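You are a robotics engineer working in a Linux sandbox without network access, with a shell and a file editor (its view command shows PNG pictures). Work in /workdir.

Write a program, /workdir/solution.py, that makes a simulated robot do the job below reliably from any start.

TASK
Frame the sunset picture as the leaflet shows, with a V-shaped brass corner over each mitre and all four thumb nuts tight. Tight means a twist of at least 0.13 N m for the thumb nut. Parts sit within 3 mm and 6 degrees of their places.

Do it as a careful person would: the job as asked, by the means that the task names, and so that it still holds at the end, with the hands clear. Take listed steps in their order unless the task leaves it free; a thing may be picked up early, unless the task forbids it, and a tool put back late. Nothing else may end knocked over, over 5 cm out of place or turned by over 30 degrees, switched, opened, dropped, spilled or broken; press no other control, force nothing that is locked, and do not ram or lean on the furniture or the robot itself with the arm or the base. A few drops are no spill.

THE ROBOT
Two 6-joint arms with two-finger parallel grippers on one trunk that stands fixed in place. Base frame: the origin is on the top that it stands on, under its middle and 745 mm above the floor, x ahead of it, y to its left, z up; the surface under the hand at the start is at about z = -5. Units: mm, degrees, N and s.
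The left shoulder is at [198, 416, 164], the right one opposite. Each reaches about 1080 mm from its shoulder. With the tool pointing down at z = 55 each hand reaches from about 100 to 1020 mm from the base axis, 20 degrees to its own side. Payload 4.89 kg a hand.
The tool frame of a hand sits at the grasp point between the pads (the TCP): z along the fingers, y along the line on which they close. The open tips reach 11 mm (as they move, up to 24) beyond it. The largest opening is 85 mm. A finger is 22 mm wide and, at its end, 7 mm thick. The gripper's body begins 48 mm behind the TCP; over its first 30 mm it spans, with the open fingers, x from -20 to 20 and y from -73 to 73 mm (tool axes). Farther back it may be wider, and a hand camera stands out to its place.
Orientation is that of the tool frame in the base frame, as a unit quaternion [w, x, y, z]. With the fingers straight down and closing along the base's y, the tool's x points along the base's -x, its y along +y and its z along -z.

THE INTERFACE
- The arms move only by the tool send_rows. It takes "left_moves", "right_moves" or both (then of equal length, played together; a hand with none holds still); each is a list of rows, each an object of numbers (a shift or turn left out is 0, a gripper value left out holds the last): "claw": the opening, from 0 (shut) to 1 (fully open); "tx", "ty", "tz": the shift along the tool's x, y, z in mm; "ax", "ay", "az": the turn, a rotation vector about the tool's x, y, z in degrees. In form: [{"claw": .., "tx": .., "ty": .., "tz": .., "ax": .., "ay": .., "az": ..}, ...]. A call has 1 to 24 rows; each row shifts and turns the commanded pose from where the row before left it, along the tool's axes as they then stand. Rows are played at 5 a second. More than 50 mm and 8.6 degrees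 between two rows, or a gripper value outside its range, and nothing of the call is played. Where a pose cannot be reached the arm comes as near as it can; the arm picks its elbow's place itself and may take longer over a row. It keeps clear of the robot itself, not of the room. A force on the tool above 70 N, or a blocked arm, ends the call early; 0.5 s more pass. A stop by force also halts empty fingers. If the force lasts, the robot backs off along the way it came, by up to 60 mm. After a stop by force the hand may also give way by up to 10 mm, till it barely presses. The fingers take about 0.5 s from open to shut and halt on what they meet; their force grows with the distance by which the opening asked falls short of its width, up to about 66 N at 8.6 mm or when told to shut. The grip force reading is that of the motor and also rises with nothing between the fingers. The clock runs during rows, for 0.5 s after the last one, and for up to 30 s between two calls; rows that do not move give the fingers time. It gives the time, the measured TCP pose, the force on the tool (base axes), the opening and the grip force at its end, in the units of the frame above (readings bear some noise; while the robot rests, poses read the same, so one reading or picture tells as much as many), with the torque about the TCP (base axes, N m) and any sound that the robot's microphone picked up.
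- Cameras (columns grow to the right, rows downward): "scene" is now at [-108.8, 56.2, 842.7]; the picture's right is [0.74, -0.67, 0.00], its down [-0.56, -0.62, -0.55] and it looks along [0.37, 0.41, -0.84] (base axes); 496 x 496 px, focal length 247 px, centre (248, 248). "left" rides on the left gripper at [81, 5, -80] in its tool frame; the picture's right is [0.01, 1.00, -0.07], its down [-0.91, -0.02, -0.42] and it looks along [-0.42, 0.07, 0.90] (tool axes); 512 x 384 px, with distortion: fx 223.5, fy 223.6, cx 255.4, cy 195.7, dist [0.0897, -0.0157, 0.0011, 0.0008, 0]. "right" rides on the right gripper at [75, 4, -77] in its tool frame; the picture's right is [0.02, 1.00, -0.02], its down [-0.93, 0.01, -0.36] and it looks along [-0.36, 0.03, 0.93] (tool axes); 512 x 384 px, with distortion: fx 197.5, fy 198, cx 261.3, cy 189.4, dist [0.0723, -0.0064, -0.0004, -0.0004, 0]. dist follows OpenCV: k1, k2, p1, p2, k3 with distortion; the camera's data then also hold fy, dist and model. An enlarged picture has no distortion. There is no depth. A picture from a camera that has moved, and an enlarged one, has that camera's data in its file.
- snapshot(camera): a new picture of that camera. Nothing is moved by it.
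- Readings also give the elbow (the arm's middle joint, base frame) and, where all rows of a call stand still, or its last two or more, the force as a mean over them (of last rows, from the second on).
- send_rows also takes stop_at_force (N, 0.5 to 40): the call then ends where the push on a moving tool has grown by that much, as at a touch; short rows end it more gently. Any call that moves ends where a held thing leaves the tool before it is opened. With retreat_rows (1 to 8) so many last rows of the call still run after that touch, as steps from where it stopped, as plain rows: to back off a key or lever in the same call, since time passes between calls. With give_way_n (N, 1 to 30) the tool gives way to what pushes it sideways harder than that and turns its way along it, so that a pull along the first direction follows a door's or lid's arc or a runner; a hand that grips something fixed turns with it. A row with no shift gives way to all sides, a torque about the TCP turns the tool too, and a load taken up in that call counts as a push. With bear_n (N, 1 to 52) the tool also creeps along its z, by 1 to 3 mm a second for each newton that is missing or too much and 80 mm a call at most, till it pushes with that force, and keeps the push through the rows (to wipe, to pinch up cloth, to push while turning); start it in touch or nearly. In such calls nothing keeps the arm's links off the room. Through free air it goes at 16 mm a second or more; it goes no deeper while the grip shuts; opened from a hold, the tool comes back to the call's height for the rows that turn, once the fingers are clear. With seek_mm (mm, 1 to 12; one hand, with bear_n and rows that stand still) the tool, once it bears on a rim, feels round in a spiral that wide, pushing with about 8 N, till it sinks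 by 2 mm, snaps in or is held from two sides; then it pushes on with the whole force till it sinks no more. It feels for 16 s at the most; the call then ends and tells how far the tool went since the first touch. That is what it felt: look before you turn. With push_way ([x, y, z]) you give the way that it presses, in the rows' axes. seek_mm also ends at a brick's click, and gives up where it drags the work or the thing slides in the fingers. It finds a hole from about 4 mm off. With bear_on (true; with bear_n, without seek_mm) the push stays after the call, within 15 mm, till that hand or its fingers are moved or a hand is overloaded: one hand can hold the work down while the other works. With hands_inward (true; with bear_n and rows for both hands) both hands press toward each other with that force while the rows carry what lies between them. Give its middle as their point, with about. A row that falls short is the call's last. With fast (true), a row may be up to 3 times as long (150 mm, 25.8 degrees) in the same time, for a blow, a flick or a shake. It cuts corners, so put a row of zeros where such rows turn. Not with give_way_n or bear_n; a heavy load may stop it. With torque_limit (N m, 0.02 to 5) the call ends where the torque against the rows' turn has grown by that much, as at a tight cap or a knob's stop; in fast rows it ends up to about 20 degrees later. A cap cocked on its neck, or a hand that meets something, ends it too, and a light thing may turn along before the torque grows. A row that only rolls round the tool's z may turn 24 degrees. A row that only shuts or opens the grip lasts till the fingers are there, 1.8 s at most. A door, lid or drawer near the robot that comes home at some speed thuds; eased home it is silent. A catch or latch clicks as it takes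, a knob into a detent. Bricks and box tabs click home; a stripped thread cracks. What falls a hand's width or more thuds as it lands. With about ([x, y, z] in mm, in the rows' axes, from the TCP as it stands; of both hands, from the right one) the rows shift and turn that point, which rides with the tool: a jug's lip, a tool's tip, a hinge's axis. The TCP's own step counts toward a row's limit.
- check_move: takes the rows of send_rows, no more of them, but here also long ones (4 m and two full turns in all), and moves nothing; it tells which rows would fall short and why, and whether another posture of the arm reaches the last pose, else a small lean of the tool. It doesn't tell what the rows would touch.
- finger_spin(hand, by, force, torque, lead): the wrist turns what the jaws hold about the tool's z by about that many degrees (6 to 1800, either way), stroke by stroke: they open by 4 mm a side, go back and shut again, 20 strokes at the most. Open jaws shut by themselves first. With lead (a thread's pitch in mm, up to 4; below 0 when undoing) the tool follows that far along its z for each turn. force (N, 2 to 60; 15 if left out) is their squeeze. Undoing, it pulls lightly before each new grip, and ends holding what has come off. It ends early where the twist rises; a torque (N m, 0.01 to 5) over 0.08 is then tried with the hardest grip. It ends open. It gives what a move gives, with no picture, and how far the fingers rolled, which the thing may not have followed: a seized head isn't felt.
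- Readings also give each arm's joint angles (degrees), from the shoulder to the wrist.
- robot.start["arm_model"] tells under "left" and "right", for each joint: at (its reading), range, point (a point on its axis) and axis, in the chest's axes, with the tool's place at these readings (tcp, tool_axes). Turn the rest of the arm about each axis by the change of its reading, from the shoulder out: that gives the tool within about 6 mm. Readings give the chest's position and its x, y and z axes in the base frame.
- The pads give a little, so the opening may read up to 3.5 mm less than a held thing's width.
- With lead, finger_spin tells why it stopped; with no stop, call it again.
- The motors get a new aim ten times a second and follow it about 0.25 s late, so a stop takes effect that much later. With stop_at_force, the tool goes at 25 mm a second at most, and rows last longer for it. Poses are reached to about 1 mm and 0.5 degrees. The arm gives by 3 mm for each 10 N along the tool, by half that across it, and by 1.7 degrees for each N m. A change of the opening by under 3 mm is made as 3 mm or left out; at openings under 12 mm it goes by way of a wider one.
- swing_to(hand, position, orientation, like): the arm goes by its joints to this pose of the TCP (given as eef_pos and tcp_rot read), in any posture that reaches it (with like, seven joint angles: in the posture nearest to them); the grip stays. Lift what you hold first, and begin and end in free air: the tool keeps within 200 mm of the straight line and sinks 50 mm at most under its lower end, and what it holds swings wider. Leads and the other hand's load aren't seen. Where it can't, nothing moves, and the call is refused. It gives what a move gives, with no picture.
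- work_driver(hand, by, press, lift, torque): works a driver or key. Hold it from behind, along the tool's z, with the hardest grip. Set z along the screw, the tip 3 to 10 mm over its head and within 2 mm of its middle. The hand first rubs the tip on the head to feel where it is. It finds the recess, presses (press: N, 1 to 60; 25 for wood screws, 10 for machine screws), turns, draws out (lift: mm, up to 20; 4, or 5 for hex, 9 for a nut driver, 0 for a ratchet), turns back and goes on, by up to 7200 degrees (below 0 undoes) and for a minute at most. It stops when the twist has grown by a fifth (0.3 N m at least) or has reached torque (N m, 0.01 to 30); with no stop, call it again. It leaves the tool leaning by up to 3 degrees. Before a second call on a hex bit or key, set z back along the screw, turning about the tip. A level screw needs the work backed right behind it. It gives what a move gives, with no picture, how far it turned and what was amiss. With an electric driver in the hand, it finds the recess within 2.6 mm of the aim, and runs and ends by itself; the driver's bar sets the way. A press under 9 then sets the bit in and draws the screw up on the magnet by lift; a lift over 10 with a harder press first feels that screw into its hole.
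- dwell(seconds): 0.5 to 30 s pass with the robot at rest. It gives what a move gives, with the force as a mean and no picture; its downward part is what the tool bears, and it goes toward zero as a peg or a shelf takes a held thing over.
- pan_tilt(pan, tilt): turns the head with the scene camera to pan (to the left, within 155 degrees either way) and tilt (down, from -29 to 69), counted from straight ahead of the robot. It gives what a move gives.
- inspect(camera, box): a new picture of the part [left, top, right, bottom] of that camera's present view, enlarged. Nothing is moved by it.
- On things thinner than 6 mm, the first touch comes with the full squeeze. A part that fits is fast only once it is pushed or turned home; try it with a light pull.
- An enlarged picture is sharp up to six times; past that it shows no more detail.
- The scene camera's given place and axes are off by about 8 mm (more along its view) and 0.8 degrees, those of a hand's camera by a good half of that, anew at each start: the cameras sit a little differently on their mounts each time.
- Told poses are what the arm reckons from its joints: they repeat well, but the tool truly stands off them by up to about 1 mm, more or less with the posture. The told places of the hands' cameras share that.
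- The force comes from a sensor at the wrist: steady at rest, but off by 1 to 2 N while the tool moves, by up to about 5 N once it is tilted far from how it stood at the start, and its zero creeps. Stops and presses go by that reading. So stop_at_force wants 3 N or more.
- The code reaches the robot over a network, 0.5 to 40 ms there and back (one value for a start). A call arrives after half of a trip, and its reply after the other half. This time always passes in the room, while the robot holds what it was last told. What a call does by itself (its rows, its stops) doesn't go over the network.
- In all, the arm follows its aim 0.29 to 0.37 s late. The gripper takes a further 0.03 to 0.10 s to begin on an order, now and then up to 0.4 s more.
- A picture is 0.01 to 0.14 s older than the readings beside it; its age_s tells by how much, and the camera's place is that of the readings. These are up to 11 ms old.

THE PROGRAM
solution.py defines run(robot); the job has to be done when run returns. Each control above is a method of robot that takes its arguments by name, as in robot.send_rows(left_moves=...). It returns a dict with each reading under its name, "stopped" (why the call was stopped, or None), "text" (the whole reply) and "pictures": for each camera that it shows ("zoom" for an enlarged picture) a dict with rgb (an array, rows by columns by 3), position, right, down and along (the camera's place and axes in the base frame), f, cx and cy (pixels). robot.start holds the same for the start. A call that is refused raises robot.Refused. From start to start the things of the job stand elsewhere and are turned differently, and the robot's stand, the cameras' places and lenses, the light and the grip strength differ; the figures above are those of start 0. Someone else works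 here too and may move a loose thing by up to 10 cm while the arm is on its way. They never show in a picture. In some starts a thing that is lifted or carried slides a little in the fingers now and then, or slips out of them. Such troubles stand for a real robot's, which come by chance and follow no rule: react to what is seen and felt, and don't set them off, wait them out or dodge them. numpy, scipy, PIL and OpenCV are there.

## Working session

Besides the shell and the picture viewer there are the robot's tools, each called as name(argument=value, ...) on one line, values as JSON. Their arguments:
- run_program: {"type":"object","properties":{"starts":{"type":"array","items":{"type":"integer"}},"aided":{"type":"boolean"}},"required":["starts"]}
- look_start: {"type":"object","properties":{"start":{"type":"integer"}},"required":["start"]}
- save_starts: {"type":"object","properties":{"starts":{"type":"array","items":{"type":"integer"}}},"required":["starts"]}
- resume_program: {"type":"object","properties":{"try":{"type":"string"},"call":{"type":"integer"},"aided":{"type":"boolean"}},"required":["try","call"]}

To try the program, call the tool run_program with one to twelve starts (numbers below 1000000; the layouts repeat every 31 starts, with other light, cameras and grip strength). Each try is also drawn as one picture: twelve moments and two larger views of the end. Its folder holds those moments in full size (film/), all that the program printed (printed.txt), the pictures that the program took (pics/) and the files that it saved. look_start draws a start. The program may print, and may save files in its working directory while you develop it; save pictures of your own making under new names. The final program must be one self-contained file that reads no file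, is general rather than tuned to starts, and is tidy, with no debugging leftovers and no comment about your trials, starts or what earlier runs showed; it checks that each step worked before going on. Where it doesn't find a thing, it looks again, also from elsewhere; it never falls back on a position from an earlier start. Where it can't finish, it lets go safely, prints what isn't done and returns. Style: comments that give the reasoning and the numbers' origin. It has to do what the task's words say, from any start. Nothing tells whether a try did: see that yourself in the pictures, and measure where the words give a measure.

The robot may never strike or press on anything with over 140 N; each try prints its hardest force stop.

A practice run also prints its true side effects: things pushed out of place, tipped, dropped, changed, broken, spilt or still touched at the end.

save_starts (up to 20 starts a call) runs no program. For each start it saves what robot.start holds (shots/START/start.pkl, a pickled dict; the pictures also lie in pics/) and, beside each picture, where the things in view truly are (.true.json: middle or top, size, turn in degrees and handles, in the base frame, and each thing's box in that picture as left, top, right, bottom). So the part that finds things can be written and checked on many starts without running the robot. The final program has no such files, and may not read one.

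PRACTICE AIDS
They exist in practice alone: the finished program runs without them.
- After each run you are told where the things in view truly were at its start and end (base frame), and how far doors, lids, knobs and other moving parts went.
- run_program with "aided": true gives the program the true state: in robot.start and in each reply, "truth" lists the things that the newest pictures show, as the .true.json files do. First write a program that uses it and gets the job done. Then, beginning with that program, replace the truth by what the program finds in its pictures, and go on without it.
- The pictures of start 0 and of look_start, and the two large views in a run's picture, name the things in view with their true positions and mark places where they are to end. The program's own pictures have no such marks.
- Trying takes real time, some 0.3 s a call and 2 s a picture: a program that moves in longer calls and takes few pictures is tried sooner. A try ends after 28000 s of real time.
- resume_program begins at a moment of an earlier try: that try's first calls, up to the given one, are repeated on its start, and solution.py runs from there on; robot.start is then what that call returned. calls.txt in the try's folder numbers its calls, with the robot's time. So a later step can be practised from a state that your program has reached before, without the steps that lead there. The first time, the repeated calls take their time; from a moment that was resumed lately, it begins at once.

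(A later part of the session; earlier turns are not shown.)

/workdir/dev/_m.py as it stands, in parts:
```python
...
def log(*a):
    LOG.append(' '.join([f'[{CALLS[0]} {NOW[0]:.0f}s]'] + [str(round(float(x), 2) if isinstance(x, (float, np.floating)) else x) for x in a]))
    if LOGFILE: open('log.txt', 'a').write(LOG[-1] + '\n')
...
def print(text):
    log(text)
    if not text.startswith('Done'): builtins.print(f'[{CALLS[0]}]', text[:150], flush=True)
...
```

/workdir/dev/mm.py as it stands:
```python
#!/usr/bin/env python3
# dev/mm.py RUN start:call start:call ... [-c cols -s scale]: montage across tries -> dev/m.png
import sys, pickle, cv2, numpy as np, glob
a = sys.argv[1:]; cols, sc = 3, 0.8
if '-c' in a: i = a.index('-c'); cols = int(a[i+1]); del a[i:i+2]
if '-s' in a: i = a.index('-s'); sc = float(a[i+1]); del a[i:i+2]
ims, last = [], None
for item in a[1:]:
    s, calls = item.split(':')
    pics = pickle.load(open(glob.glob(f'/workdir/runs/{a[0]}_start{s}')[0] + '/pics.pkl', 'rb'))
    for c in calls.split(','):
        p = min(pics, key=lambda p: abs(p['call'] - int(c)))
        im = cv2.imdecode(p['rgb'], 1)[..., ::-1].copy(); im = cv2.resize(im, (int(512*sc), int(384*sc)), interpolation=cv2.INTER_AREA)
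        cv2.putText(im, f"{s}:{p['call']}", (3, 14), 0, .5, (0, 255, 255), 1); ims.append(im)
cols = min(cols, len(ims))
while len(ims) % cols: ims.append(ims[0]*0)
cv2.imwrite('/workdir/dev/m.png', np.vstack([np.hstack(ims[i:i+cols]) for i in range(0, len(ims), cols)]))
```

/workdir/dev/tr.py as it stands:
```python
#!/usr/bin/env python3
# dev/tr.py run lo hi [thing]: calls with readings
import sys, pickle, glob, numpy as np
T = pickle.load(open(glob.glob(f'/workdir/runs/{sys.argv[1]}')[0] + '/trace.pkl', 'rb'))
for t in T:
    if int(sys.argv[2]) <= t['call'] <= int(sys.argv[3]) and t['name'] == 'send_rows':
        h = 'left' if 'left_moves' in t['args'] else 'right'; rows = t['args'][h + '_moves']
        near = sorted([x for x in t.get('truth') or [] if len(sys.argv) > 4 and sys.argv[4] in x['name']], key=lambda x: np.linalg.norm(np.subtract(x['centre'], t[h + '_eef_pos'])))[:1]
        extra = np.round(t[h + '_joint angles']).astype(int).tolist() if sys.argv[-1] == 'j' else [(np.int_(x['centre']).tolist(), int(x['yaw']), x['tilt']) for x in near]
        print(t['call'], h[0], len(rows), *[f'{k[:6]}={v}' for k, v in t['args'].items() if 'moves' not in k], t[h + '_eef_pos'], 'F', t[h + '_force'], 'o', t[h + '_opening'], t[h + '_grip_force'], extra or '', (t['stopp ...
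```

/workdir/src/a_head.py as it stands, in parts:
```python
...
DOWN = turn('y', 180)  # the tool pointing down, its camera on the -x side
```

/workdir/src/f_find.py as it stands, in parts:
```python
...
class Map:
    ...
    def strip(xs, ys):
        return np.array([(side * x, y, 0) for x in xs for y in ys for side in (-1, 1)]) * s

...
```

```bash
cd /workdir; cat src/a_head.py src/b_arm.py src/z_main.py
```

```text
"""Frames the sunset picture as the leaflet shows it.

The leaflet's order: picture (face up), spacer, window mount and pane between the back panel's pins, the four rails
onto the pins, a brass corner over each mitre, a thumb nut on each stud.

Units are mm, degrees, N and N m. A pose is a 4 x 4 matrix in the base frame.
"""
import contextlib
import copy
import functools
import itertools

import cv2
import numpy as np
from scipy.ndimage import gaussian_filter1d, maximum_filter
from scipy.optimize import least_squares
from scipy.spatial.transform import Rotation


class Trouble(Exception):
    """A step did not work out; the text says how."""


class Blocked(Trouble):
    """An arm has stopped short."""


class Slipped(Trouble):
    """What a hand held has left it."""


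class NoWay(Trouble):
    """An arm cannot get to a pose; it has not moved."""


# ---------------------------------------------------------------------------------------------------------------------
# Poses

def turn(axis, degrees):
    """The pose that turns about the x, y or z axis."""
    pose = np.eye(4)
    i, j = {'x': (1, 2), 'y': (2, 0), 'z': (0, 1)}[axis]
    c, s = np.cos(np.radians(degrees)), np.sin(np.radians(degrees))
    pose[i, i], pose[i, j], pose[j, i], pose[j, j] = c, -s, s, c
    return pose


def shift(x=0.0, y=0.0, z=0.0):
    pose = np.eye(4)
    pose[:3, 3] = x, y, z
    return pose


def motion(six):
    """The pose of a shift (first three numbers) and a rotation vector in degrees (last three)."""
    pose = shift(*six[:3])
    pose[:3, :3] = cv2.Rodrigues(np.radians(np.asarray(six[3:], float)))[0]
    return pose


def six_of(pose):
    return np.r_[pose[:3, 3], np.degrees(Rotation.from_matrix(pose[:3, :3]).as_rotvec())]


def inverse(pose):
    back = np.eye(4)
    back[:3, :3] = pose[:3, :3].T
    back[:3, 3] = -back[:3, :3] @ pose[:3, 3]
    return back


def apply(pose, points):
    return np.asarray(points, float) @ pose[:3, :3].T + pose[:3, 3]


def yaw_of(pose):
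    return np.degrees(np.arctan2(pose[1, 0], pose[0, 0]))


def tilt_of(pose):
    return np.degrees(np.arccos(min(1.0, abs(pose[2, 2]))))


def lying(x, y, z, yaw):
    return shift(x, y, z) @ turn('z', yaw)


def apart(a, b):
    """Distance and angle between two poses."""
    six = six_of(inverse(a) @ b)
    return np.linalg.norm(six[:3]), np.linalg.norm(six[3:])


def between(a, b, share):
    return a @ motion(share * six_of(inverse(a) @ b))


def unit(vector):
    return vector / np.maximum(np.linalg.norm(vector, axis=-1, keepdims=True), 1e-9)


def box_corners(low, high):
    return np.array(list(itertools.product(*zip(low, high))), float)


DOWN = turn('y', 180)  # the tool pointing down, its camera on the -x side


# ---------------------------------------------------------------------------------------------------------------------
# The arms

LANDING = np.array([0.3, 0.3, 0.3, 0.1, 0.1, 0.1])  # the scatter of the pose read about the pose commanded
NOTHING = np.zeros((0, 3))
TIPS = (11.0, 7.0)  # half the size of the shut finger tips, along the tool's x and y


def tip_reach(opening):
    """How far the finger tips reach beyond the TCP: they swing on 57 mm links, from 11 mm (open) to 24 mm (shut)."""
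    return np.sqrt(57.15 ** 2 - (opening / 2 - 4.9) ** 2) - 32.7


class Chain:
    """An arm's kinematics from robot.start['arm_model'], and its links as rows of spheres."""

    def __init__(self, model, chest):
        used = [i for i, axis in enumerate(model['axis']) if np.any(axis)]
        self.used = used
        self.at = np.array(model['at'])[used]
        self.range = np.array(model['range'])[used]
        self.points = apply(chest, model['point'])[used]
        self.axes = unit(np.array(model['axis'])[used] @ chest[:3, :3].T)
        u, _, vt = np.linalg.svd(np.array(model['tool_axes']).T)
        self.tool = shift(*model['tcp'])
        self.tool[:3, :3] = u @ vt
        self.tool = chest @ self.tool
        self.base = self.points[0]
        self.roll_sign = np.sign(self.axes[5] @ self.tool[:3, 2])
        # The joint housings and tubes, with radii as the scene camera shows them.
        base, shoulder, elbow, wrist1, wrist2, flange = self.points
        side = unit(shoulder - base)
        wrist3 = flange - 100 * self.tool[:3, 2]
        tubes = [(0, base - [0, 0, 100], base + [0, 0, 20], 66), (0, base, shoulder + 20 * side, 62),
                 (1, shoulder, elbow + 131 * side, 52), (2, elbow + 150 * side, elbow, 58), (2, elbow, wrist1, 42),
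                 (3, wrist1 - 20 * side, wrist2, 42), (4, wrist2, wrist3, 42),
                 (5, wrist3 - 20 * self.tool[:3, 2], flange + 35 * self.tool[:3, 2], 42)]
        balls = [(link, a + share * (b - a), radius) for link, a, b, radius in tubes
                 for share in np.linspace(0, 1, 2 + int(np.linalg.norm(b - a) / radius))]
        # The knuckles (73 mm to either side) and the hand camera on its bracket.
        hand = [((0, y, z), 22) for y in (-50, -25, 0, 25, 50) for z in (-75, -50)]
        hand += [((x, y, z), 24) for x, z in ((55, -115), (84, -100)) for y in (-10, 15)]
        balls += [(5, apply(self.tool, point), radius) for point, radius in hand]
        self.link, self.centres, self.radii = (np.array(column) for column in zip(*balls))
        self.swings = np.linalg.norm((self.centres - base)[:, :2], axis=1) > 1

    def links(self, joints):
        poses, pose = [], np.eye(4)
        for point, axis, angle in zip(self.points, self.axes, np.radians(joints - self.at)):
            step = np.eye(4)
            step[:3, :3] = cv2.Rodrigues(axis * angle)[0]
            step[:3, 3] = point - step[:3, :3] @ point
            pose = pose @ step
            poses.append(pose)
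        return np.array(poses)

    def forward(self, joints):
        return self.links(joints)[-1] @ self.tool

    def spheres(self, joints):
        poses = self.links(joints)[self.link]
        return np.einsum('nij,nj->ni', poses[:, :3, :3], self.centres) + poses[:, :3, 3]

    def follow(self, pose, joints):
        """The joint angles for a pose, by damped Newton steps from nearby ones; None where it is out of reach."""
        joints = np.array(joints, float)
        for _ in range(30):
            links = self.links(joints)
            tool = links[-1] @ self.tool
            error = np.r_[pose[:3, 3] - tool[:3, 3], 200 * cv2.Rodrigues(pose[:3, :3] @ tool[:3, :3].T)[0].ravel()]
            if np.linalg.norm(error) < 0.02:
                return joints
            axes = np.einsum('nij,nj->ni', links[:, :3, :3], self.axes)
            points = np.einsum('nij,nj->ni', links[:, :3, :3], self.points) + links[:, :3, 3]
            jacobian = np.c_[np.cross(axes, tool[:3, 3] - points), 200 * axes].T
            step = np.degrees(np.linalg.solve(jacobian.T @ jacobian + 10 * np.eye(6), jacobian.T @ error))
            joints += step * min(1, 25 / np.abs(step).max())
        return None

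    def solve(self, pose):
        """The joint angles for a pose with the elbow up and the wrist over the tool, or None."""
        joints = np.array([0, 0, 100, 100, 90, 0.0])
        wrist = pose[:3, 3] - 242 * pose[:3, 2] - self.base
        here = self.forward(joints)[:3, 3] - self.base
        swing = np.degrees(np.arctan2(wrist[1], wrist[0]) - np.arctan2(here[1], here[0]))
        joints[0] = (swing * self.axes[0, 2] + 180) % 360 - 180
        joints[5] = self.roll_sign * yaw_of(inverse(self.forward(joints)) @ pose)
        joints = self.follow(pose, joints)
        if joints is None:
            return None
        joints[5] = (joints[5] + 180) % 360 - 180
        return joints if self.slack(joints) > 0 else None

    def slack(self, joints):
        """Degrees to the nearest joint limit, less a margin. A stretched elbow and a flat wrist count as limits, and
        so do the angles at which check_move has the arm meet itself: 159 at the elbow, -58 at the shoulder."""
        limits = np.minimum(joints - self.range[:, 0], self.range[:, 1] - joints).min() - 4
        return min(limits, joints[2] - 25, 70 - abs(joints[4] - 90), 2 * (158 - joints[2]), joints[1] + 55)


class Arm:
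    """One arm: its last readings, the pose last commanded (rows count from that one) and what it holds."""

    def __init__(self, cell, name):
        start = cell.robot.start
        chest = shift(*start['chest position'])
        chest[:3, :3] = np.array(start['chest axes']).T
        self.cell, self.name = cell, name
        self.chain = Chain(start['arm_model'][name], chest)
        self.aim, self.doubt = self.pose, np.diag(LANDING ** 2)
        self.parking = self.joints
        self.held = self.hold = self.source = None  # the part in the fingers, the tool's pose on it, and where it lay
        self.barred = []  # joint angles at which the robot would not let the arm go on
        self.lowered = False  # whether the fingers are down among things
        self.mounts = []  # the camera's told pose on the tool, once for each picture
        self.camera_error = np.zeros(6)
        self.calibrated = False
        self.note_mount(start['pictures'][name])

    def reading(self, what):
        return self.cell.readings[f'{self.name}_{what}']

    @property
    def pose(self):
        w, x, y, z = self.reading('tcp_rot')
        pose = shift(*self.reading('eef_pos'))
        pose[:3, :3] = Rotation.from_quat([x, y, z, w]).as_matrix()
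        return pose

    @property
    def joints(self):
        return np.array(self.reading('joint angles'))[self.chain.used]

    @property
    def force(self):
        return np.array(self.reading('force'))

    @property
    def torque(self):
        return np.array(self.reading('wrist_torque'))

    @property
    def opening(self):
        return self.reading('opening')

    @property
    def load(self):
        """Points on what the hand holds, in the tool frame."""
        return apply(inverse(self.hold), self.held.hull()) if self.held else NOTHING

    def note_mount(self, data):
        self.mounts.append(inverse(self.pose) @ told_pose(data))

    @property
    def mount(self):
        """The told pose of the camera on the tool. The mean evens out the rounding of the tool's quaternion."""
        first = self.mounts[0]
        return first @ motion(np.median([six_of(inverse(first) @ mount) for mount in self.mounts], axis=0))

    def rows(self, poses):
        """Rows from the commanded pose through these poses, and where they end. A step too long for a row is split.

        Rows are rounded to 0.1 mm and degrees, so each one takes up what the rounding of the last has left over."""
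        rows, here = [], self.aim
        for pose in poses:
            distance, angle = apart(here, pose)
            count, first = int(max(distance / 49, angle / 8.3)) + 1, here
            for i in range(1, count + 1):
                step = np.round(six_of(inverse(here) @ between(first, pose, i / count)), 1)
                rows.append(dict(zip(('tx', 'ty', 'tz', 'ax', 'ay', 'az'), step.tolist())))
                here = here @ motion(step)
        return rows, here

    def send(self, rows, **options):
        """Plays rows. True if the force or torque limit that was asked for ended them; any other stop is trouble."""
        reply = self.cell.call('send_rows', **{f'{self.name}_moves': rows}, **options)
        stopped = reply['stopped'] or ''
        if 'out of reach' in reply['text']:
            self.barred.append(self.joints)
            stopped = stopped or 'a pose is out of reach'
        if stopped:
            self.reset_aim()
        if stopped and 'asked' not in stopped:
            raise (Slipped if 'left the tool' in stopped else Blocked)(f'the {self.name} arm: {stopped}')
        return bool(stopped)

    def play(self, poses, opening=None, **options):
        """Moves through the poses, one row each. True if a touch ended the move."""
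        rows, end = self.rows(poses)
        path = sum(abs(row[key]) for row in rows for key in ('tx', 'ty', 'tz'))
        if opening is not None:
            rows[0]['claw'] = float(np.clip(opening / 85, 0, 1))
        if any(self.send(rows[i:i + 24], **options) for i in range(0, len(rows), 24)):
            return True
        back = inverse(end) @ self.aim
        self.aim = end
        # The commanded pose is never told, and 0.1 degrees of error in it grow to 1 mm over a long move. So a Kalman
        # filter corrects it from each landing in free air.
        carry = np.kron(np.eye(2), back[:3, :3])
        carry[:3, 3:] = np.radians(np.cross(back[:3, 3], back[:3, :3].T).T)
        self.doubt = carry @ self.doubt @ carry.T + np.diag(LANDING ** 2) / 25
        error = six_of(inverse(self.aim) @ self.pose)
        if path > 50 and not options and np.max(np.abs(error) / LANDING) > 8:  # a stop under load has thrown it off
            self.reset_aim()
        elif path > 2 and not options:
            gain = self.doubt @ np.linalg.inv(self.doubt + np.diag(LANDING ** 2))
            self.aim, self.doubt = self.aim @ motion(gain @ error), self.doubt - gain @ self.doubt
        return False

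    def reset_aim(self):
        """After a stop the robot counts from where the tool stands."""
        self.aim, self.doubt = self.pose, np.diag(LANDING ** 2)

    def line(self, goal, step=30.0, **options):
        """Moves straight to the goal in rows of this many mm."""
        distance, angle = apart(self.aim, goal)
        count = int(max(distance / step, angle / min(8, step))) + 1
        return self.play([between(self.aim, goal, (i + 1) / count) for i in range(count)], **options)

    def rise(self, height):
        """Straight up, gently at first."""
        self.play([shift(z=height * share) @ self.aim for share in (0.06, 0.18, 0.36, 0.64, 1)])
        self.lowered = False

    def lower(self, goal, force=4.0, step=3.0):
        """Moves straight to the goal unless something is touched; the tool then barely presses on that."""
        self.lowered = True
        return self.line(goal, step, stop_at_force=force)

    def grip(self, opening):
        self.play([self.aim], opening=opening)

    def settle(self, goal):
        """Goes to a pose in free air. The joints stick within 0.5 mm, so a poor landing is made anew from aside."""
        self.line(goal)
        for attempt in range(3):
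            if np.hypot(*(inverse(goal) @ self.pose)[:2, 3]) < 0.45 + 0.1 * attempt:
                break
            self.play([goal @ shift(2, 2 - 4 * (attempt % 2), -2), goal, goal])

    def roll(self, angle, advance=0.0, **options):
        """Advances along the tool, then turns the last joint to this angle in the 24 degree rows allowed for that."""
        degrees = angle - self.chain.roll_sign * self.joints[5]
        count = int(abs(degrees) / 23.9) + 1
        step = round(degrees / count, 1)
        self.aim = self.aim @ lying(0, 0, advance, step * count)
        return self.send([{'tz': advance}] + [{'az': step}] * count, **options)

    def wiggle(self, radius, force):
        """Bears down with this force while it circles twice, as one eases a part onto pins."""
        centre = self.aim
        ring = [shift(*apply(turn('z', angle), [radius, 0, 0])) @ centre for angle in range(0, 720, 60)]
        way = {'push_way': np.round(-centre[2, :3], 3).tolist()} if tilt_of(centre) > 5 else {}
        self.play([centre, *ring, centre, centre], bear_n=force, **way)
        # The push stays on after the call, and the arm gives 0.3 mm for each newton of it.
        self.aim = shift(z=self.pose[2, 3] - 0.3 * force - centre[2, 3]) @ centre
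        self.doubt[2, 2] += 1

# ---------------------------------------------------------------------------------------------------------------------
# The job

ATTEMPTS = 9
STEPS = [('finding the kit', get_ready), ('measuring the right camera', call_in_right),
         ('the picture', lay_sheet, 'picture'), ('finding the pane', look_at_pane),
         ('the spacer', put_card, 'spacer'), ('the window mount', put_card, 'mount'), ('the pane', lay_sheet, 'pane'),
         *[('a long rail', put_flat, 'long rail')] * 2, *[('a short rail', put_flat, 'short rail')] * 2,
         ('bringing the studs within reach', slide_frame),
         *[('a brass corner', put_flat, 'corner')] * 4, *[('a thumb nut', screw_on)] * 4]


def carry_out(cell, name, step, *arguments):
    """Tries a step until it works; after each failure the hand is emptied and lifted. True if it worked."""
    for cell.attempt in range(ATTEMPTS):
        try:
            step(cell, *arguments)
            print(f'Done: {name}.')
            return True
        except Trouble as trouble:
            print(f'Trouble with {name}: {trouble}.')
        for _ in range(2):  # the part may slip while it is being put back
            try:
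                let_go(cell, cell.working)
                break
            except Trouble as trouble:
                print(f'Trouble letting go: {trouble}.')
    return False


def run(robot):
    cell = Cell(robot)
    for index, step in enumerate(STEPS):
        if not carry_out(cell, *step):
            print('Not done: ' + ', '.join(name for name, *_ in STEPS[index:]) + '.')
            break
    carry_out(cell, 'taking the hands clear', lambda cell: cell.park(cell.working))
```

```bash
cd /workdir; cat runs/049_start391/printed.txt | head -40; grep -n "foot short\|peaks\|STEP\|grip " runs/049_start391/log.txt | cut -c1-150 | head -60
```

```text
[165] Trouble with the spacer: the back panel cannot be measured.
[206] Trouble with the spacer: the spacer does not go down.
[329] Trouble with the pane: the foot of the pane does not get to its place.
[333] Trouble letting go: the left hand has met something.
[336] Trouble letting go: the left hand has met something.
[343] Trouble with the pane: the fingers missed the pane.
[366] Trouble with the pane: the fingers missed the pane.
[387] Trouble with the pane: the fingers missed the pane.
[410] Trouble with the pane: the fingers missed the pane.
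[431] Trouble with the pane: the fingers missed the pane.
[452] Trouble with the pane: the fingers missed the pane.
[475] Trouble with the pane: the fingers missed the pane.
[496] Trouble with the pane: the fingers missed the pane.
[499] NOT DONE from step 6
end step 6 sim 1052 real 1427 cpu 326
1:[0 0s] STEP 0 finding the kit
21:[55 77s] STEP 1 measuring the right camera
24:[84 152s] STEP 2 the picture
28:[96 180s] grip picture 3.3 3.09
30:[101 189s] peaks [57.75] [51.13] 2.68 51.13
31:[104 196s] foot short 0.46
33:[112 203s] peaks [56.25] [49.21] 2.3 49.21
34:[115 210s] foot short 1.02
38:[126 234s] STEP 3 finding the pane
41:[130 239s] STEP 4 the spacer
49:[144 258s] grip spacer 12.3 12.34
64:[188 317s] grip spacer 12.3 12.34
85:[228 393s] grip spacer 12.3 12.34
94:[251 433s] STEP 5 the window mount
101:[267 451s] grip mount 23.5 23.66
109:[288 483s] STEP 6 the pane
112:[295 498s] grip pane 3.3 3.09
114:[301 510s] peaks [50.5  56.75 68.   77.  ] [9.67 7.71 7.27 7.35] 4.76 9.67
115:[304 516s] foot short 19.03
117:[309 520s] peaks [] [] 3.23 6.72
118:[312 525s] foot short 32.77
120:[317 530s] peaks [50.75] [11.6] 4.45 11.6
121:[320 535s] foot short 21.26
123:[325 539s] peaks [51.75] [12.21] 3.74 12.21
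124:[328 544s] foot short 34.42
131:[343 572s] grip pane 0.0 3.09
137:[366 638s] grip pane 0.0 3.09
143:[387 702s] grip pane 0.0 3.09
149:[410 775s] grip pane 0.0 3.09
155:[431 837s] grip pane 0.0 3.09
161:[452 895s] grip pane 0.0 3.09
167:[475 972s] grip pane 0.0 3.09
173:[496 1035s] grip pane 0.0 3.09
```

```bash
cd /workdir; cat dev/lg.sh; dev/lg.sh 049_start372 135 255 | cut -c1-170 | head -70
```

```text
#!/bin/bash
# dev/lg.sh run lo hi: log lines
awk -F'[[ ]' -v a=$2 -v b=$3 '$2>=a && $2<=b' /workdir/runs/$1/log.txt | grep -v "${4:-seen\|TEXT}" | cut -c1-120
[138 256s] touch -1.79 15
[139 258s] Done: the spacer.
[139 258s] STEP 5 the window mount
[139 258s] plan mount left lean 0 [12.6]
[145 266s] measure mount [-0.88 -0.88  0.22  1.61 -1.46 -0.53] 1.0
[145 266s] plan mount left lean 0 [12.6]
[148 272s] measure mount [-0.41  0.03 -0.    0.   -0.   -0.  ] 0.98
[151 275s] measure mount [-0.03  0.08 -0.    0.   -0.    0.01] 0.95
[154 278s] grip mount 23.9 24.18
[157 281s] in hand [ 0.41 -0.13  0.02 -0.94  0.09 -0.01] 0.9
[160 288s] Trouble with the window mount: the left hand has met something.
[162 291s] Trouble letting go: the left arm: stopped in row 5 (left hand): the held thing left the tool; the commanded p
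[166 296s] panel [-0.08  0.16  0.1 ] 0.85
[166 296s] plan mount left lean 0 [6.02]
[178 315s] measure mount [ 0.99 -1.16  1.26  2.65  1.14  0.37] 1.0
[178 315s] plan mount left lean 0 [12.6]
[181 327s] measure mount [-0.    0.28 -0.   -0.   -0.   -0.  ] 1.0
[184 330s] measure mount [ 0.03 -0.28 -0.   -0.   -0.    0.03] 0.99
[186 333s] grip mount 23.9 24.18
[191 337s] in hand [ 0.2   0.16  0.06 -0.08  0.2   0.12] 0.98
[197 343s] panel [ 0.26 -0.15 -0.03] 0.99
[198 344s] in hand [-0.17  0.36 -3.41 -9.15  0.27  0.05] 0.88
[202 351s] short 23.36 [-0.3  0.4 -0.3]
[203 355s] wiggle 0.4 16.86 [-0.4 -0.8  2.9]
[204 358s] wiggle 1.2 16.36 [-0.8  0.2  2.5]
[205 362s] wiggle 2.2 15.66 [-0.3 -0.8  2.8]
[206 365s] wiggle 3.2 14.96 [ 0.  -1.4  3.2]
[206 365s] Trouble with the window mount: the mount does not go down.
[214 378s] panel [0.02 0.18 0.06] 0.88
[214 378s] plan mount left lean 0 [12.6]
[220 387s] measure mount [ 3.12 -0.92 -0.14  1.43  4.17 -1.72] 1.0
[220 387s] plan mount left lean 0 [12.6]
[223 401s] measure mount [-0.16 -0.16 -0.   -0.   -0.    0.05] 0.95
[226 403s] measure mount [ 0.05  0.22 -0.   -0.   -0.    0.02] 0.9
[228 406s] grip mount 23.9 24.18
[233 410s] in hand [-0.28  0.09  0.01  0.18  0.07  0.02] 0.99
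[239 416s] panel [-0.19 -0.18  0.06] 0.99
[240 417s] in hand [ 0.13  0.09 -3.68 -9.45 -0.49 -0.01] 0.87
[242 422s] short 30.55 [0.5 0.2 0. ]
[243 425s] wiggle 0.4 24.05 [ 1.7 -1.7  3.7]
[244 429s] wiggle 1.2 23.35 [ 2.  -1.6  3.4]
[245 432s] wiggle 2.2 22.75 [-0.1 -0.7  3.2]
[246 436s] wiggle 3.2 21.45 [ 0.8 -0.6  2.9]
[246 436s] Trouble with the window mount: the mount does not go down.
[255 447s] panel [0.59 0.3  0.22] 0.84
[255 447s] plan mount left lean 0 [12.6]
```

```bash
cd /workdir; python dev/tr.py 049_start372 186 202 "window mount" | cut -c1-220; python dev/tr.py 049_start372 232 242 "window mount" | cut -c1-220; dev/lg.sh 049_start372 255 300 | head -30
```

```text
186 l 1 [238.0, 636.7, 45.1] F [-0.1, 0.1, -0.1] o 23.9 37.0 [([171, 622, 35], 101, 9)] 
187 l 5 [237.5, 636.6, 52.1] F [-0.2, 0.4, -1.6] o 23.9 37.9 [([171, 622, 42], 101, 9)] 
188 l 1 [239.7, 639.6, 55.3] F [-0.1, 0.5, -1.8] o 23.9 37.4 [([173, 625, 45], 101, 9)] 
189 l 5 [239.8, 639.7, 95.0] F [-0.9, 0.0, -2.3] o 23.9 37.5 [([173, 625, 85], 101, 9)] 
190 l 1 [239.8, 639.8, 95.0] F [-0.9, 0.4, -1.8] o 23.9 37.6 [([173, 625, 85], 101, 9)] 
192 l 6 [249.1, 597.1, 87.4] F [0.5, 0.1, 3.6] o 23.9 37.9 [([182, 600, 74], 87, 4)] 
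193 l 1 [249.0, 597.2, 87.3] F [0.4, 0.1, 3.7] o 23.9 38.3 [([182, 600, 74], 87, 4)] 
195 l 6 [277.1, 658.1, 85.5] F [-0.5, -1.2, -0.3] o 23.9 38.1 [([211, 661, 71], 88, 3)] 
196 l 1 [277.1, 658.1, 85.5] F [-0.3, -1.0, -0.8] o 23.9 37.7 [([210, 661, 71], 88, 3)] 
198 l 4 [277.1, 658.3, 86.1] F [0.0, -0.2, -1.0] o 23.9 37.7 [([211, 661, 71], 88, 3)] 
199 l 2 [275.4, 658.3, 64.5] F [-0.7, -0.2, 0.0] o 23.9 37.8 [([212, 661, 39], 88, 7)] 
200 l 3 [274.4, 658.3, 64.1] F [-0.3, -0.4, -0.5] o 23.9 38.1 [([211, 661, 39], 88, 7)] 
201 l 3 [274.8, 658.0, 64.8] F [0.5, -0.8, -0.8] o 23.9 37.9 [([211, 660, 40], 88, 7)] 
202 l 14 stop_a=4.0 [274.9, 658.1, 56.0] F [-0.3, 0.4, -0.3] o 23.9 37.7 [([211, 661, 32], 88, 7)] row 6: the force on the tool changed by as mu
232 l 1 [240.8, 638.5, 96.3] F [0.2, 0.1, -1.0] o 23.9 37.6 [([174, 625, 84], 101, 9)] 
234 l 6 [249.9, 597.3, 88.2] F [1.3, 2.0, 3.5] o 24.4 37.6 [([183, 600, 73], 88, 4)] 
235 l 1 [249.8, 597.3, 88.1] F [1.3, 1.5, 3.3] o 24.4 37.4 [([183, 600, 73], 88, 4)] 
237 l 5 [276.9, 658.5, 86.9] F [-0.2, 0.2, -1.2] o 24.4 37.9 [([210, 661, 72], 88, 4)] 
238 l 1 [276.8, 658.4, 86.9] F [-0.5, 0.2, -1.2] o 24.4 37.9 [([210, 661, 72], 88, 4)] 
240 l 5 [277.9, 658.0, 86.3] F [0.1, -0.3, -0.7] o 24.4 37.8 [([211, 661, 71], 88, 4)] 
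241 l 2 [274.3, 658.2, 66.2] F [-0.7, -1.0, 1.4] o 23.9 37.8 [([212, 661, 35], 88, 10)] 
242 l 14 stop_a=4.0 [274.4, 658.1, 64.0] F [0.5, 0.2, 0.0] o 23.9 38.0 [([212, 661, 34], 88, 9)] row 4: the force on the tool changed by as mu
[255 447s] panel [0.59 0.3  0.22] 0.84
[255 447s] plan mount left lean 0 [12.6]
[261 452s] measure mount [ 1.32 -0.6   0.83  0.08  1.16  0.12] 1.0
[261 452s] plan mount left lean 0 [12.6]
[264 465s] measure mount [ 0.    0.24 -0.   -0.   -0.    0.01] 1.0
[267 467s] measure mount [ 0.01 -0.21 -0.   -0.   -0.   -0.01] 0.86
[269 470s] grip mount 23.9 24.18
[274 475s] in hand [ 0.03 -0.07 -0.04 -0.26  0.07 -0.02] 0.95
[282 482s] panel [ 0.01  0.2  -0.04] 0.99
[283 483s] in hand [ 0.35  0.18 -0.53 -4.79  3.73  0.15] 0.93
[285 489s] short 3.21 [ 1.2 -0.4 -1.5]
[289 497s] touch -0.16 0
[292 504s] touch -0.16 0
[293 506s] Done: the window mount.
[293 506s] STEP 6 the pane
[296 509s] rack [ 257.1 1089.2   -4.4    2.6    0. ] 0.59
[296 509s] plans [(16, 1, (), -1), (16, 1, (), -1), (15, 1, (), 1)] 18
[299 517s] grip pane 3.2 3.15
```

```bash
cd /workdir; for f in runs/04[1369]_start*/log.txt; do awk -v f=$f '/STEP/{st=$4} /in hand/ && (st==4||st==5){print substr(f,6,12), st, $0} /short |does not go down/ && (st==4||st==5) && !/foot/ {print substr(f,6,12), st, $0}' $f; done | python3 -c "
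import sys,re
rows=[l.rstrip() for l in sys.stdin]
prev=[]
n=0
for l in rows:
    if 'in hand' in l:
        v=[float(x) for x in re.findall(r'-?\d+\.?\d*(?:e-?\d+)?', l.split('in hand')[1])]
        prev.append((l,v))
    elif ' short ' in l:
        s=float(l.split(' short ')[1].split()[0]); n+=1
        p=prev[-2:]
        if s>7 or any(abs(v[3])>2.5 or abs(v[4])>2 for _,v in p):
            print(l[:40], [ (round(v[2],1),round(v[3],1),round(v[4],1),v[6]) for _,v in p])
        prev=[]
    else: print('    NOT DOWN')
print(n)
"
```

```text
Traceback (most recent call last):
  File "<string>", line 11, in <module>
    s=float(l.split(' short ')[1].split()[0]); n+=1
ValueError: could not convert string to float: 'rail'
```

```bash
cd /workdir; cat dev/tr.py; cat > dev/t63.py <<'EOF'
import sys,re,glob,pickle,numpy as np
n=0
for f in sorted(sum([glob.glob(f'runs/{r}_start*/log.txt') for r in sys.argv[1:]],[])):
    st=None; prev=[]
    for l in open(f):
        m=re.search(r'STEP (\d+)',l)
        if m: st=int(m.group(1))
        if st not in (4,5): continue
        if 'grip ' in l: prev=[]
        if 'in hand' in l:
            v=[float(x) for x in re.findall(r'-?\d+\.?\d*(?:e-?\d+)?', l.split('in hand')[1])]
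            prev.append((int(l[1:].split()[0]),v))
        elif '] short ' in l:
            s=float(l.split(' short ')[1].split()[0]); n+=1
            if s>7 or any(abs(v[3])>2.5 or abs(v[4])>2 for _,v in prev):
                print(f[5:17],st,l.split()[0],'short',s,[(c,round(v[2],1),round(v[3],1),round(v[4],1),v[6]) for c,v in prev])
        elif 'does not go down' in l or 'not lie flat' in l: print('    ',f[5:17],l.strip()[:90])
print(n)
EOF
python dev/t63.py 041 043 045 046 049
```

```text
#!/usr/bin/env python3
# dev/tr.py run lo hi [thing]: calls with readings
import sys, pickle, glob, numpy as np
T = pickle.load(open(glob.glob(f'/workdir/runs/{sys.argv[1]}')[0] + '/trace.pkl', 'rb'))
for t in T:
    if int(sys.argv[2]) <= t['call'] <= int(sys.argv[3]) and t['name'] == 'send_rows':
        h = 'left' if 'left_moves' in t['args'] else 'right'; rows = t['args'][h + '_moves']
        near = sorted([x for x in t.get('truth') or [] if len(sys.argv) > 4 and sys.argv[4] in x['name']], key=lambda x: np.linalg.norm(np.subtract(x['centre'], t[h + '_eef_pos'])))[:1]
        extra = np.round(t[h + '_joint angles']).astype(int).tolist() if sys.argv[-1] == 'j' else [(np.int_(x['centre']).tolist(), int(x['yaw']), x['tilt']) for x in near]
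        print(t['call'], h[0], len(rows), *[f'{k[:6]}={v}' for k, v in t['args'].items() if 'moves' not in k], t[h + '_eef_pos'], 'F', t[h + '_force'], 'o', t[h + '_opening'], t[h + '_grip_force'], extra or '', (t['stopped'] or '').replace('stopped in ', '').replace(f' ({h} hand)', '')[:45])
041_start317 4 [149 short 14.22 [(140, -2.5, -6.2, -2.1, 0.86), (147, -2.0, 7.4, -3.0, 0.93)]
041_start317 5 [207 short 16.57 [(198, 0.1, -0.1, 0.1, 0.98), (205, 0.2, 1.1, 0.1, 0.99)]
041_start318 4 [144 short 10.38 [(135, 0.3, -5.5, -0.2, 0.83), (142, 0.0, 0.1, -0.0, 0.92)]
043_start323 4 [149 short 17.74 [(140, -2.8, 0.2, -4.0, 0.61), (147, -0.1, -0.4, 0.0, 0.68)]
     043_start323 [153 303s] Trouble with the spacer: the spacer does not go down.
043_start323 4 [185 short 16.49 [(176, 0.0, -0.5, 0.1, 0.65), (183, -0.0, 2.1, -3.0, 0.73)]
     043_start323 [189 369s] Trouble with the spacer: the spacer does not go down.
043_start323 4 [270 short 24.77 [(261, 0.0, -0.2, 0.1, 0.67), (268, 1.9, -2.8, 0.2, 0.77)]
043_start323 5 [319 short 17.62 [(309, -0.1, -0.0, 0.1, 0.98), (317, -0.1, -0.1, 0.0, 1.0)]
     043_start323 [323 638s] Trouble with the window mount: the mount does not go down.
043_start323 5 [359 short 18.64 [(349, -0.1, -0.2, 0.1, 0.97), (357, -0.0, 0.1, 0.1, 1.0)]
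     043_start323 [363 712s] Trouble with the window mount: the mount does not go down.
043_start323 5 [398 short 18.45 [(388, -0.1, -0.1, 0.1, 0.96), (396, -0.0, -0.0, 0.0, 1.0)]
     043_start323 [402 796s] Trouble with the window mount: the mount does not go down.
043_start323 5 [435 short 18.9 [(425, -0.6, -1.0, 0.2, 0.9), (433, -0.0, -0.3, 0.1, 0.95)]
     043_start323 [439 875s] Trouble with the window mount: the mount does not go down.
043_start323 5 [473 short 17.98 [(463, -0.1, -0.3, 0.1, 0.97), (471, -0.0, 0.0, -0.0, 1.0)]
     043_start323 [477 947s] Trouble with the window mount: the mount does not go down.
043_start323 5 [511 short 18.43 [(501, -0.1, 0.1, 0.1, 0.98), (509, -0.1, -0.1, 0.1, 1.0)]
     043_start323 [515 1023s] Trouble with the window mount: the mount does not go down.
043_start323 5 [551 short 18.02 [(541, -0.1, 0.1, 0.1, 0.97), (549, -0.1, -0.2, 0.1, 1.0)]
     043_start323 [555 1104s] Trouble with the window mount: the mount does not go down.
043_start323 5 [591 short 18.31 [(581, -0.1, -0.0, 0.1, 0.95), (589, -0.0, 0.0, 0.1, 1.0)]
     043_start323 [595 1189s] Trouble with the window mount: the mount does not go down.
043_start323 5 [629 short 18.11 [(618, -0.1, -0.3, 0.1, 0.9), (626, -0.1, 0.1, 0.1, 0.99)]
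     043_start323 [633 1267s] Trouble with the window mount: the mount does not go down.
043_start326 4 [148 short 20.24 [(138, 0.0, 0.1, 0.1, 0.99), (145, 0.0, 0.0, 0.1, 0.99)]
043_start326 5 [184 short 15.2 [(174, 0.0, 0.1, 0.2, 0.93), (181, -0.1, 0.1, 0.1, 0.93)]
043_start328 5 [182 short 18.52 [(173, 0.1, -0.1, 0.1, 0.97), (180, 0.1, 0.2, 0.1, 0.92)]
043_start329 4 [185 short 22.21 [(174, 1.5, 5.7, -1.5, 0.63), (181, -1.8, -2.9, -0.7, 0.6)]
     043_start329 [189 340s] Trouble with the spacer: the spacer does not go down.
043_start330 4 [151 short 21.31 [(141, 0.0, -0.3, 0.0, 0.99), (149, 0.0, 0.2, 0.0, 1.0)]
045_start331 5 [231 short 11.89 [(221, -0.1, -0.3, 0.1, 0.9), (229, -0.0, -0.1, 0.1, 0.91)]
045_start340 4 [149 short 20.85 [(139, -0.6, 0.1, 0.1, 0.92), (146, 0.0, 0.0, -0.0, 0.98)]
046_start351 5 [209 short 13.76 [(199, 0.1, -0.2, 0.1, 0.99), (206, 0.0, -0.1, 0.0, 0.98)]
046_start366 5 [185 short 16.11 [(176, 0.0, 0.2, -0.0, 1.0), (183, -0.0, 1.3, -0.0, 0.99)]
046_start368 4 [150 short 23.01 [(141, -0.1, -0.2, 0.0, 0.93), (148, -0.1, 0.2, -0.1, 0.94)]
049_start372 5 [202 short 23.36 [(191, 0.1, -0.1, 0.2, 0.98), (198, -3.4, -9.2, 0.3, 0.88)]
     049_start372 [206 365s] Trouble with the window mount: the mount does not go down.
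049_start372 5 [242 short 30.55 [(233, 0.0, 0.2, 0.1, 0.99), (240, -3.7, -9.4, -0.5, 0.87)]
     049_start372 [246 436s] Trouble with the window mount: the mount does not go down.
049_start372 5 [285 short 3.21 [(274, -0.0, -0.3, 0.1, 0.95), (283, -0.5, -4.8, 3.7, 0.93)]
049_start374 4 [159 short 23.9 [(150, 0.1, -0.1, -0.1, 0.99), (157, 0.0, -0.1, -0.1, 1.0)]
049_start375 5 [205 short 22.37 [(186, -1.2, 9.8, -0.2, 0.92), (203, 0.1, -0.0, 0.0, 0.98)]
     049_start375 [209 370s] Trouble with the window mount: the mount does not go down.
049_start375 5 [254 short 23.21 [(235, -0.9, 10.1, -0.3, 0.92), (251, 0.0, -0.1, -0.1, 0.98)]
     049_start375 [258 446s] Trouble with the window mount: the mount does not go down.
     049_start385 [170 320s] Trouble with the spacer: the spacer does not lie flat on the panel.
049_start391 4 [202 short 36.51 [(191, 0.1, -0.1, 10.6, 0.63), (198, 1.6, -4.3, -5.6, 0.73)]
     049_start391 [206 349s] Trouble with the spacer: the spacer does not go down.
109
```

```bash
cd /workdir; dev/lg.sh 049_start391 130 250 | cut -c1-110 | grep -v "wiggle\|plan"; python dev/tr.py 049_start391 144 168 "spacer" | cut -c1-150 | awk 'NR%2==1'; python dev/tr.py 049_start391 186 202 "spacer" | cut -c1-150 | awk 'NR%2==1'
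```

```text
[130 239s] rack [265.1 558.2  -5.4   6.6   0. ] 0.62
[130 239s] Done: finding the pane.
[130 239s] STEP 4 the spacer
[136 246s] measure spacer [ 0.25 -9.33 -7.71 -1.5   5.    2.64] 0.66
[139 252s] measure spacer [-0.11  0.99  0.   -0.    0.   -0.03] 0.55
[142 255s] measure spacer [-0.14  0.33 -0.    0.   -0.   -0.04] 0.72
[144 258s] grip spacer 12.3 12.34
[147 261s] in hand [ 0.62  0.45  0.21 -0.94 10.26 -0.22] 0.67
[153 269s] panel [ 0.05  0.59 -0.02] 0.6
[156 273s] panel [-16.83 -19.39  -1.92] 0.9
[162 280s] panel [ 0.56 -1.84 -0.07] 0.54
[165 284s] panel [-16.1  -18.57  -1.95] 0.91
[165 284s] Trouble with the spacer: the back panel cannot be measured.
[173 296s] panel [-0.14  0.54 -0.02] 0.98
[179 304s] measure spacer [-8.09 -9.79 -9.86 -5.77  6.97  1.69] 0.54
[182 310s] measure spacer [ 9.14  0.95 -0.    0.    0.   -0.11] 0.61
[185 313s] measure spacer [-0.19 -0.07  0.   -0.    0.   -0.03] 0.86
[188 317s] grip spacer 12.3 12.34
[191 319s] in hand [-0.05  0.58  0.07 -0.15 10.64 -0.15] 0.63
[197 327s] panel [0.6  0.43 0.  ] 0.89
[198 328s] in hand [ 0.73 -0.5   1.56 -4.28 -5.56 -0.6 ] 0.73
[202 334s] short 36.51 [0.  0.8 0.6]
[206 349s] Trouble with the spacer: the spacer does not go down.
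[214 363s] panel [-0.61 -0.6   0.19] 0.97
[220 372s] measure spacer [ 0.48  2.26  4.84 -7.31 -1.6   1.62] 0.74
[223 388s] measure spacer [ 0.05  0.53 -0.    0.    0.    0.05] 0.76
[226 390s] measure spacer [ 0.38  0.1   0.   -0.    0.   -0.05] 0.84
[228 393s] grip spacer 12.3 12.34
[233 398s] in hand [ 0.53  0.44 -1.2  -0.78  0.17 -0.19] 0.83
[239 406s] panel [0.49 0.62 0.06] 0.88
[240 408s] in hand [-0.   -0.13  0.04  1.1   0.01 -0.05] 1.0
[242 412s] short 6.46 [-0.5  0.2  1.2]
[247 424s] touch -0.14 0
[250 432s] touch -0.14 0
144 l 1 [269.4, 309.4, 21.8] F [-0.3, 0.1, 1.1] o 12.3 90.0 [([240, 403, 3], -83, 4)] 
146 l 1 [268.8, 309.1, 61.1] F [-1.3, 1.8, -3.3] o 12.3 90.8 [([240, 402, 40], -83, 5)] 
149 l 1 [287.0, 61.5, 86.6] F [-0.5, 0.8, 0.3] o 12.8 91.0 [([251, 152, 58], -76, 16)] 
152 l 1 [325.2, 35.9, 85.9] F [-4.4, 3.5, 0.8] o 12.3 90.6 [([288, 126, 58], -76, 16)] 
155 l 1 [326.4, 79.6, 244.4] F [-0.6, 0.1, -0.5] o 12.3 90.5 [([391, 153, 219], -141, 9)] 
158 l 1 [306.6, 50.6, 86.6] F [-0.6, 0.7, 0.6] o 12.3 91.1 [([273, 142, 58], -78, 16)] 
161 l 1 [344.6, 23.0, 86.7] F [-4.7, 3.8, 0.3] o 12.3 91.0 [([310, 114, 59], -77, 16)] 
164 l 1 [350.8, 69.0, 243.8] F [-0.3, 0.0, -0.2] o 12.3 90.7 [([413, 144, 219], -139, 9)] 
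167 l 11 [266.3, 307.6, 64.1] F [-0.5, 0.8, 0.8] o 12.3 91.0 [([242, 401, 35], -83, 18)] 
186 l 6 stop_a=4.0 [275.4, 308.2, 21.0] F [-0.6, 0.8, 1.9] o 22.0 0.1 [([245, 402, 3], -83, 5)] row 6: the force on the tool changed by as mu
188 l 1 [275.4, 308.4, 21.2] F [-0.7, 0.4, 1.4] o 12.3 90.3 [([245, 402, 3], -83, 5)] 
190 l 1 [275.3, 308.6, 60.8] F [-1.3, 0.8, -0.7] o 12.3 90.9 [([245, 402, 43], -83, 5)] 
193 l 1 [326.1, 39.6, 93.5] F [-0.5, 1.0, 0.6] o 12.3 90.6 [([293, 132, 73], -79, 17)] 
196 l 1 [364.0, 10.5, 94.0] F [-0.4, 0.9, 0.5] o 12.3 91.0 [([331, 102, 73], -79, 17)] 
199 l 1 [365.7, 14.1, 78.4] F [-1.2, 0.8, 3.2] o 12.3 90.4 [([330, 104, 54], -79, 11)] 
201 l 3 [366.0, 13.2, 77.7] F [-0.7, 1.3, 2.1] o 12.3 91.1 [([331, 103, 54], -79, 11)] 
```

```bash
cd /workdir; python dev/mm.py 049 391:133,136,139,147 2>&1 | tail -2; dev/lg.sh 049_start391 130 250 | grep plan; python dev/tr.py 049_start391 131 144 "spacer" | cut -c1-150 | awk 'NR%3==1'
```

```text
[130 239s] plan spacer left lean 15 [4.52]
[136 246s] plan spacer left lean 15 [4.5]
[173 296s] plan spacer left lean 15 [4.5]
[179 304s] plan spacer left lean 15 [4.58]
[214 363s] plan spacer left lean 15 [4.56]
[220 372s] plan spacer left lean 15 [4.43]
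131 l 8 [313.4, 336.1, 149.0] F [-0.8, 0.5, 0.8] o 85.1 0.1 [([240, 402, 3], -83, 5)] 
135 l 1 [303.0, 449.9, 152.3] F [-0.6, -0.1, 0.6] o 85.1 0.1 [([240, 402, 3], -83, 5)] 
140 l 2 [273.7, 310.0, 42.6] F [-0.7, 0.5, 1.0] o 22.0 0.1 [([240, 402, 3], -83, 5)] 
144 l 1 [269.4, 309.4, 21.8] F [-0.3, 0.1, 1.1] o 12.3 90.0 [([240, 403, 3], -83, 4)] 
```

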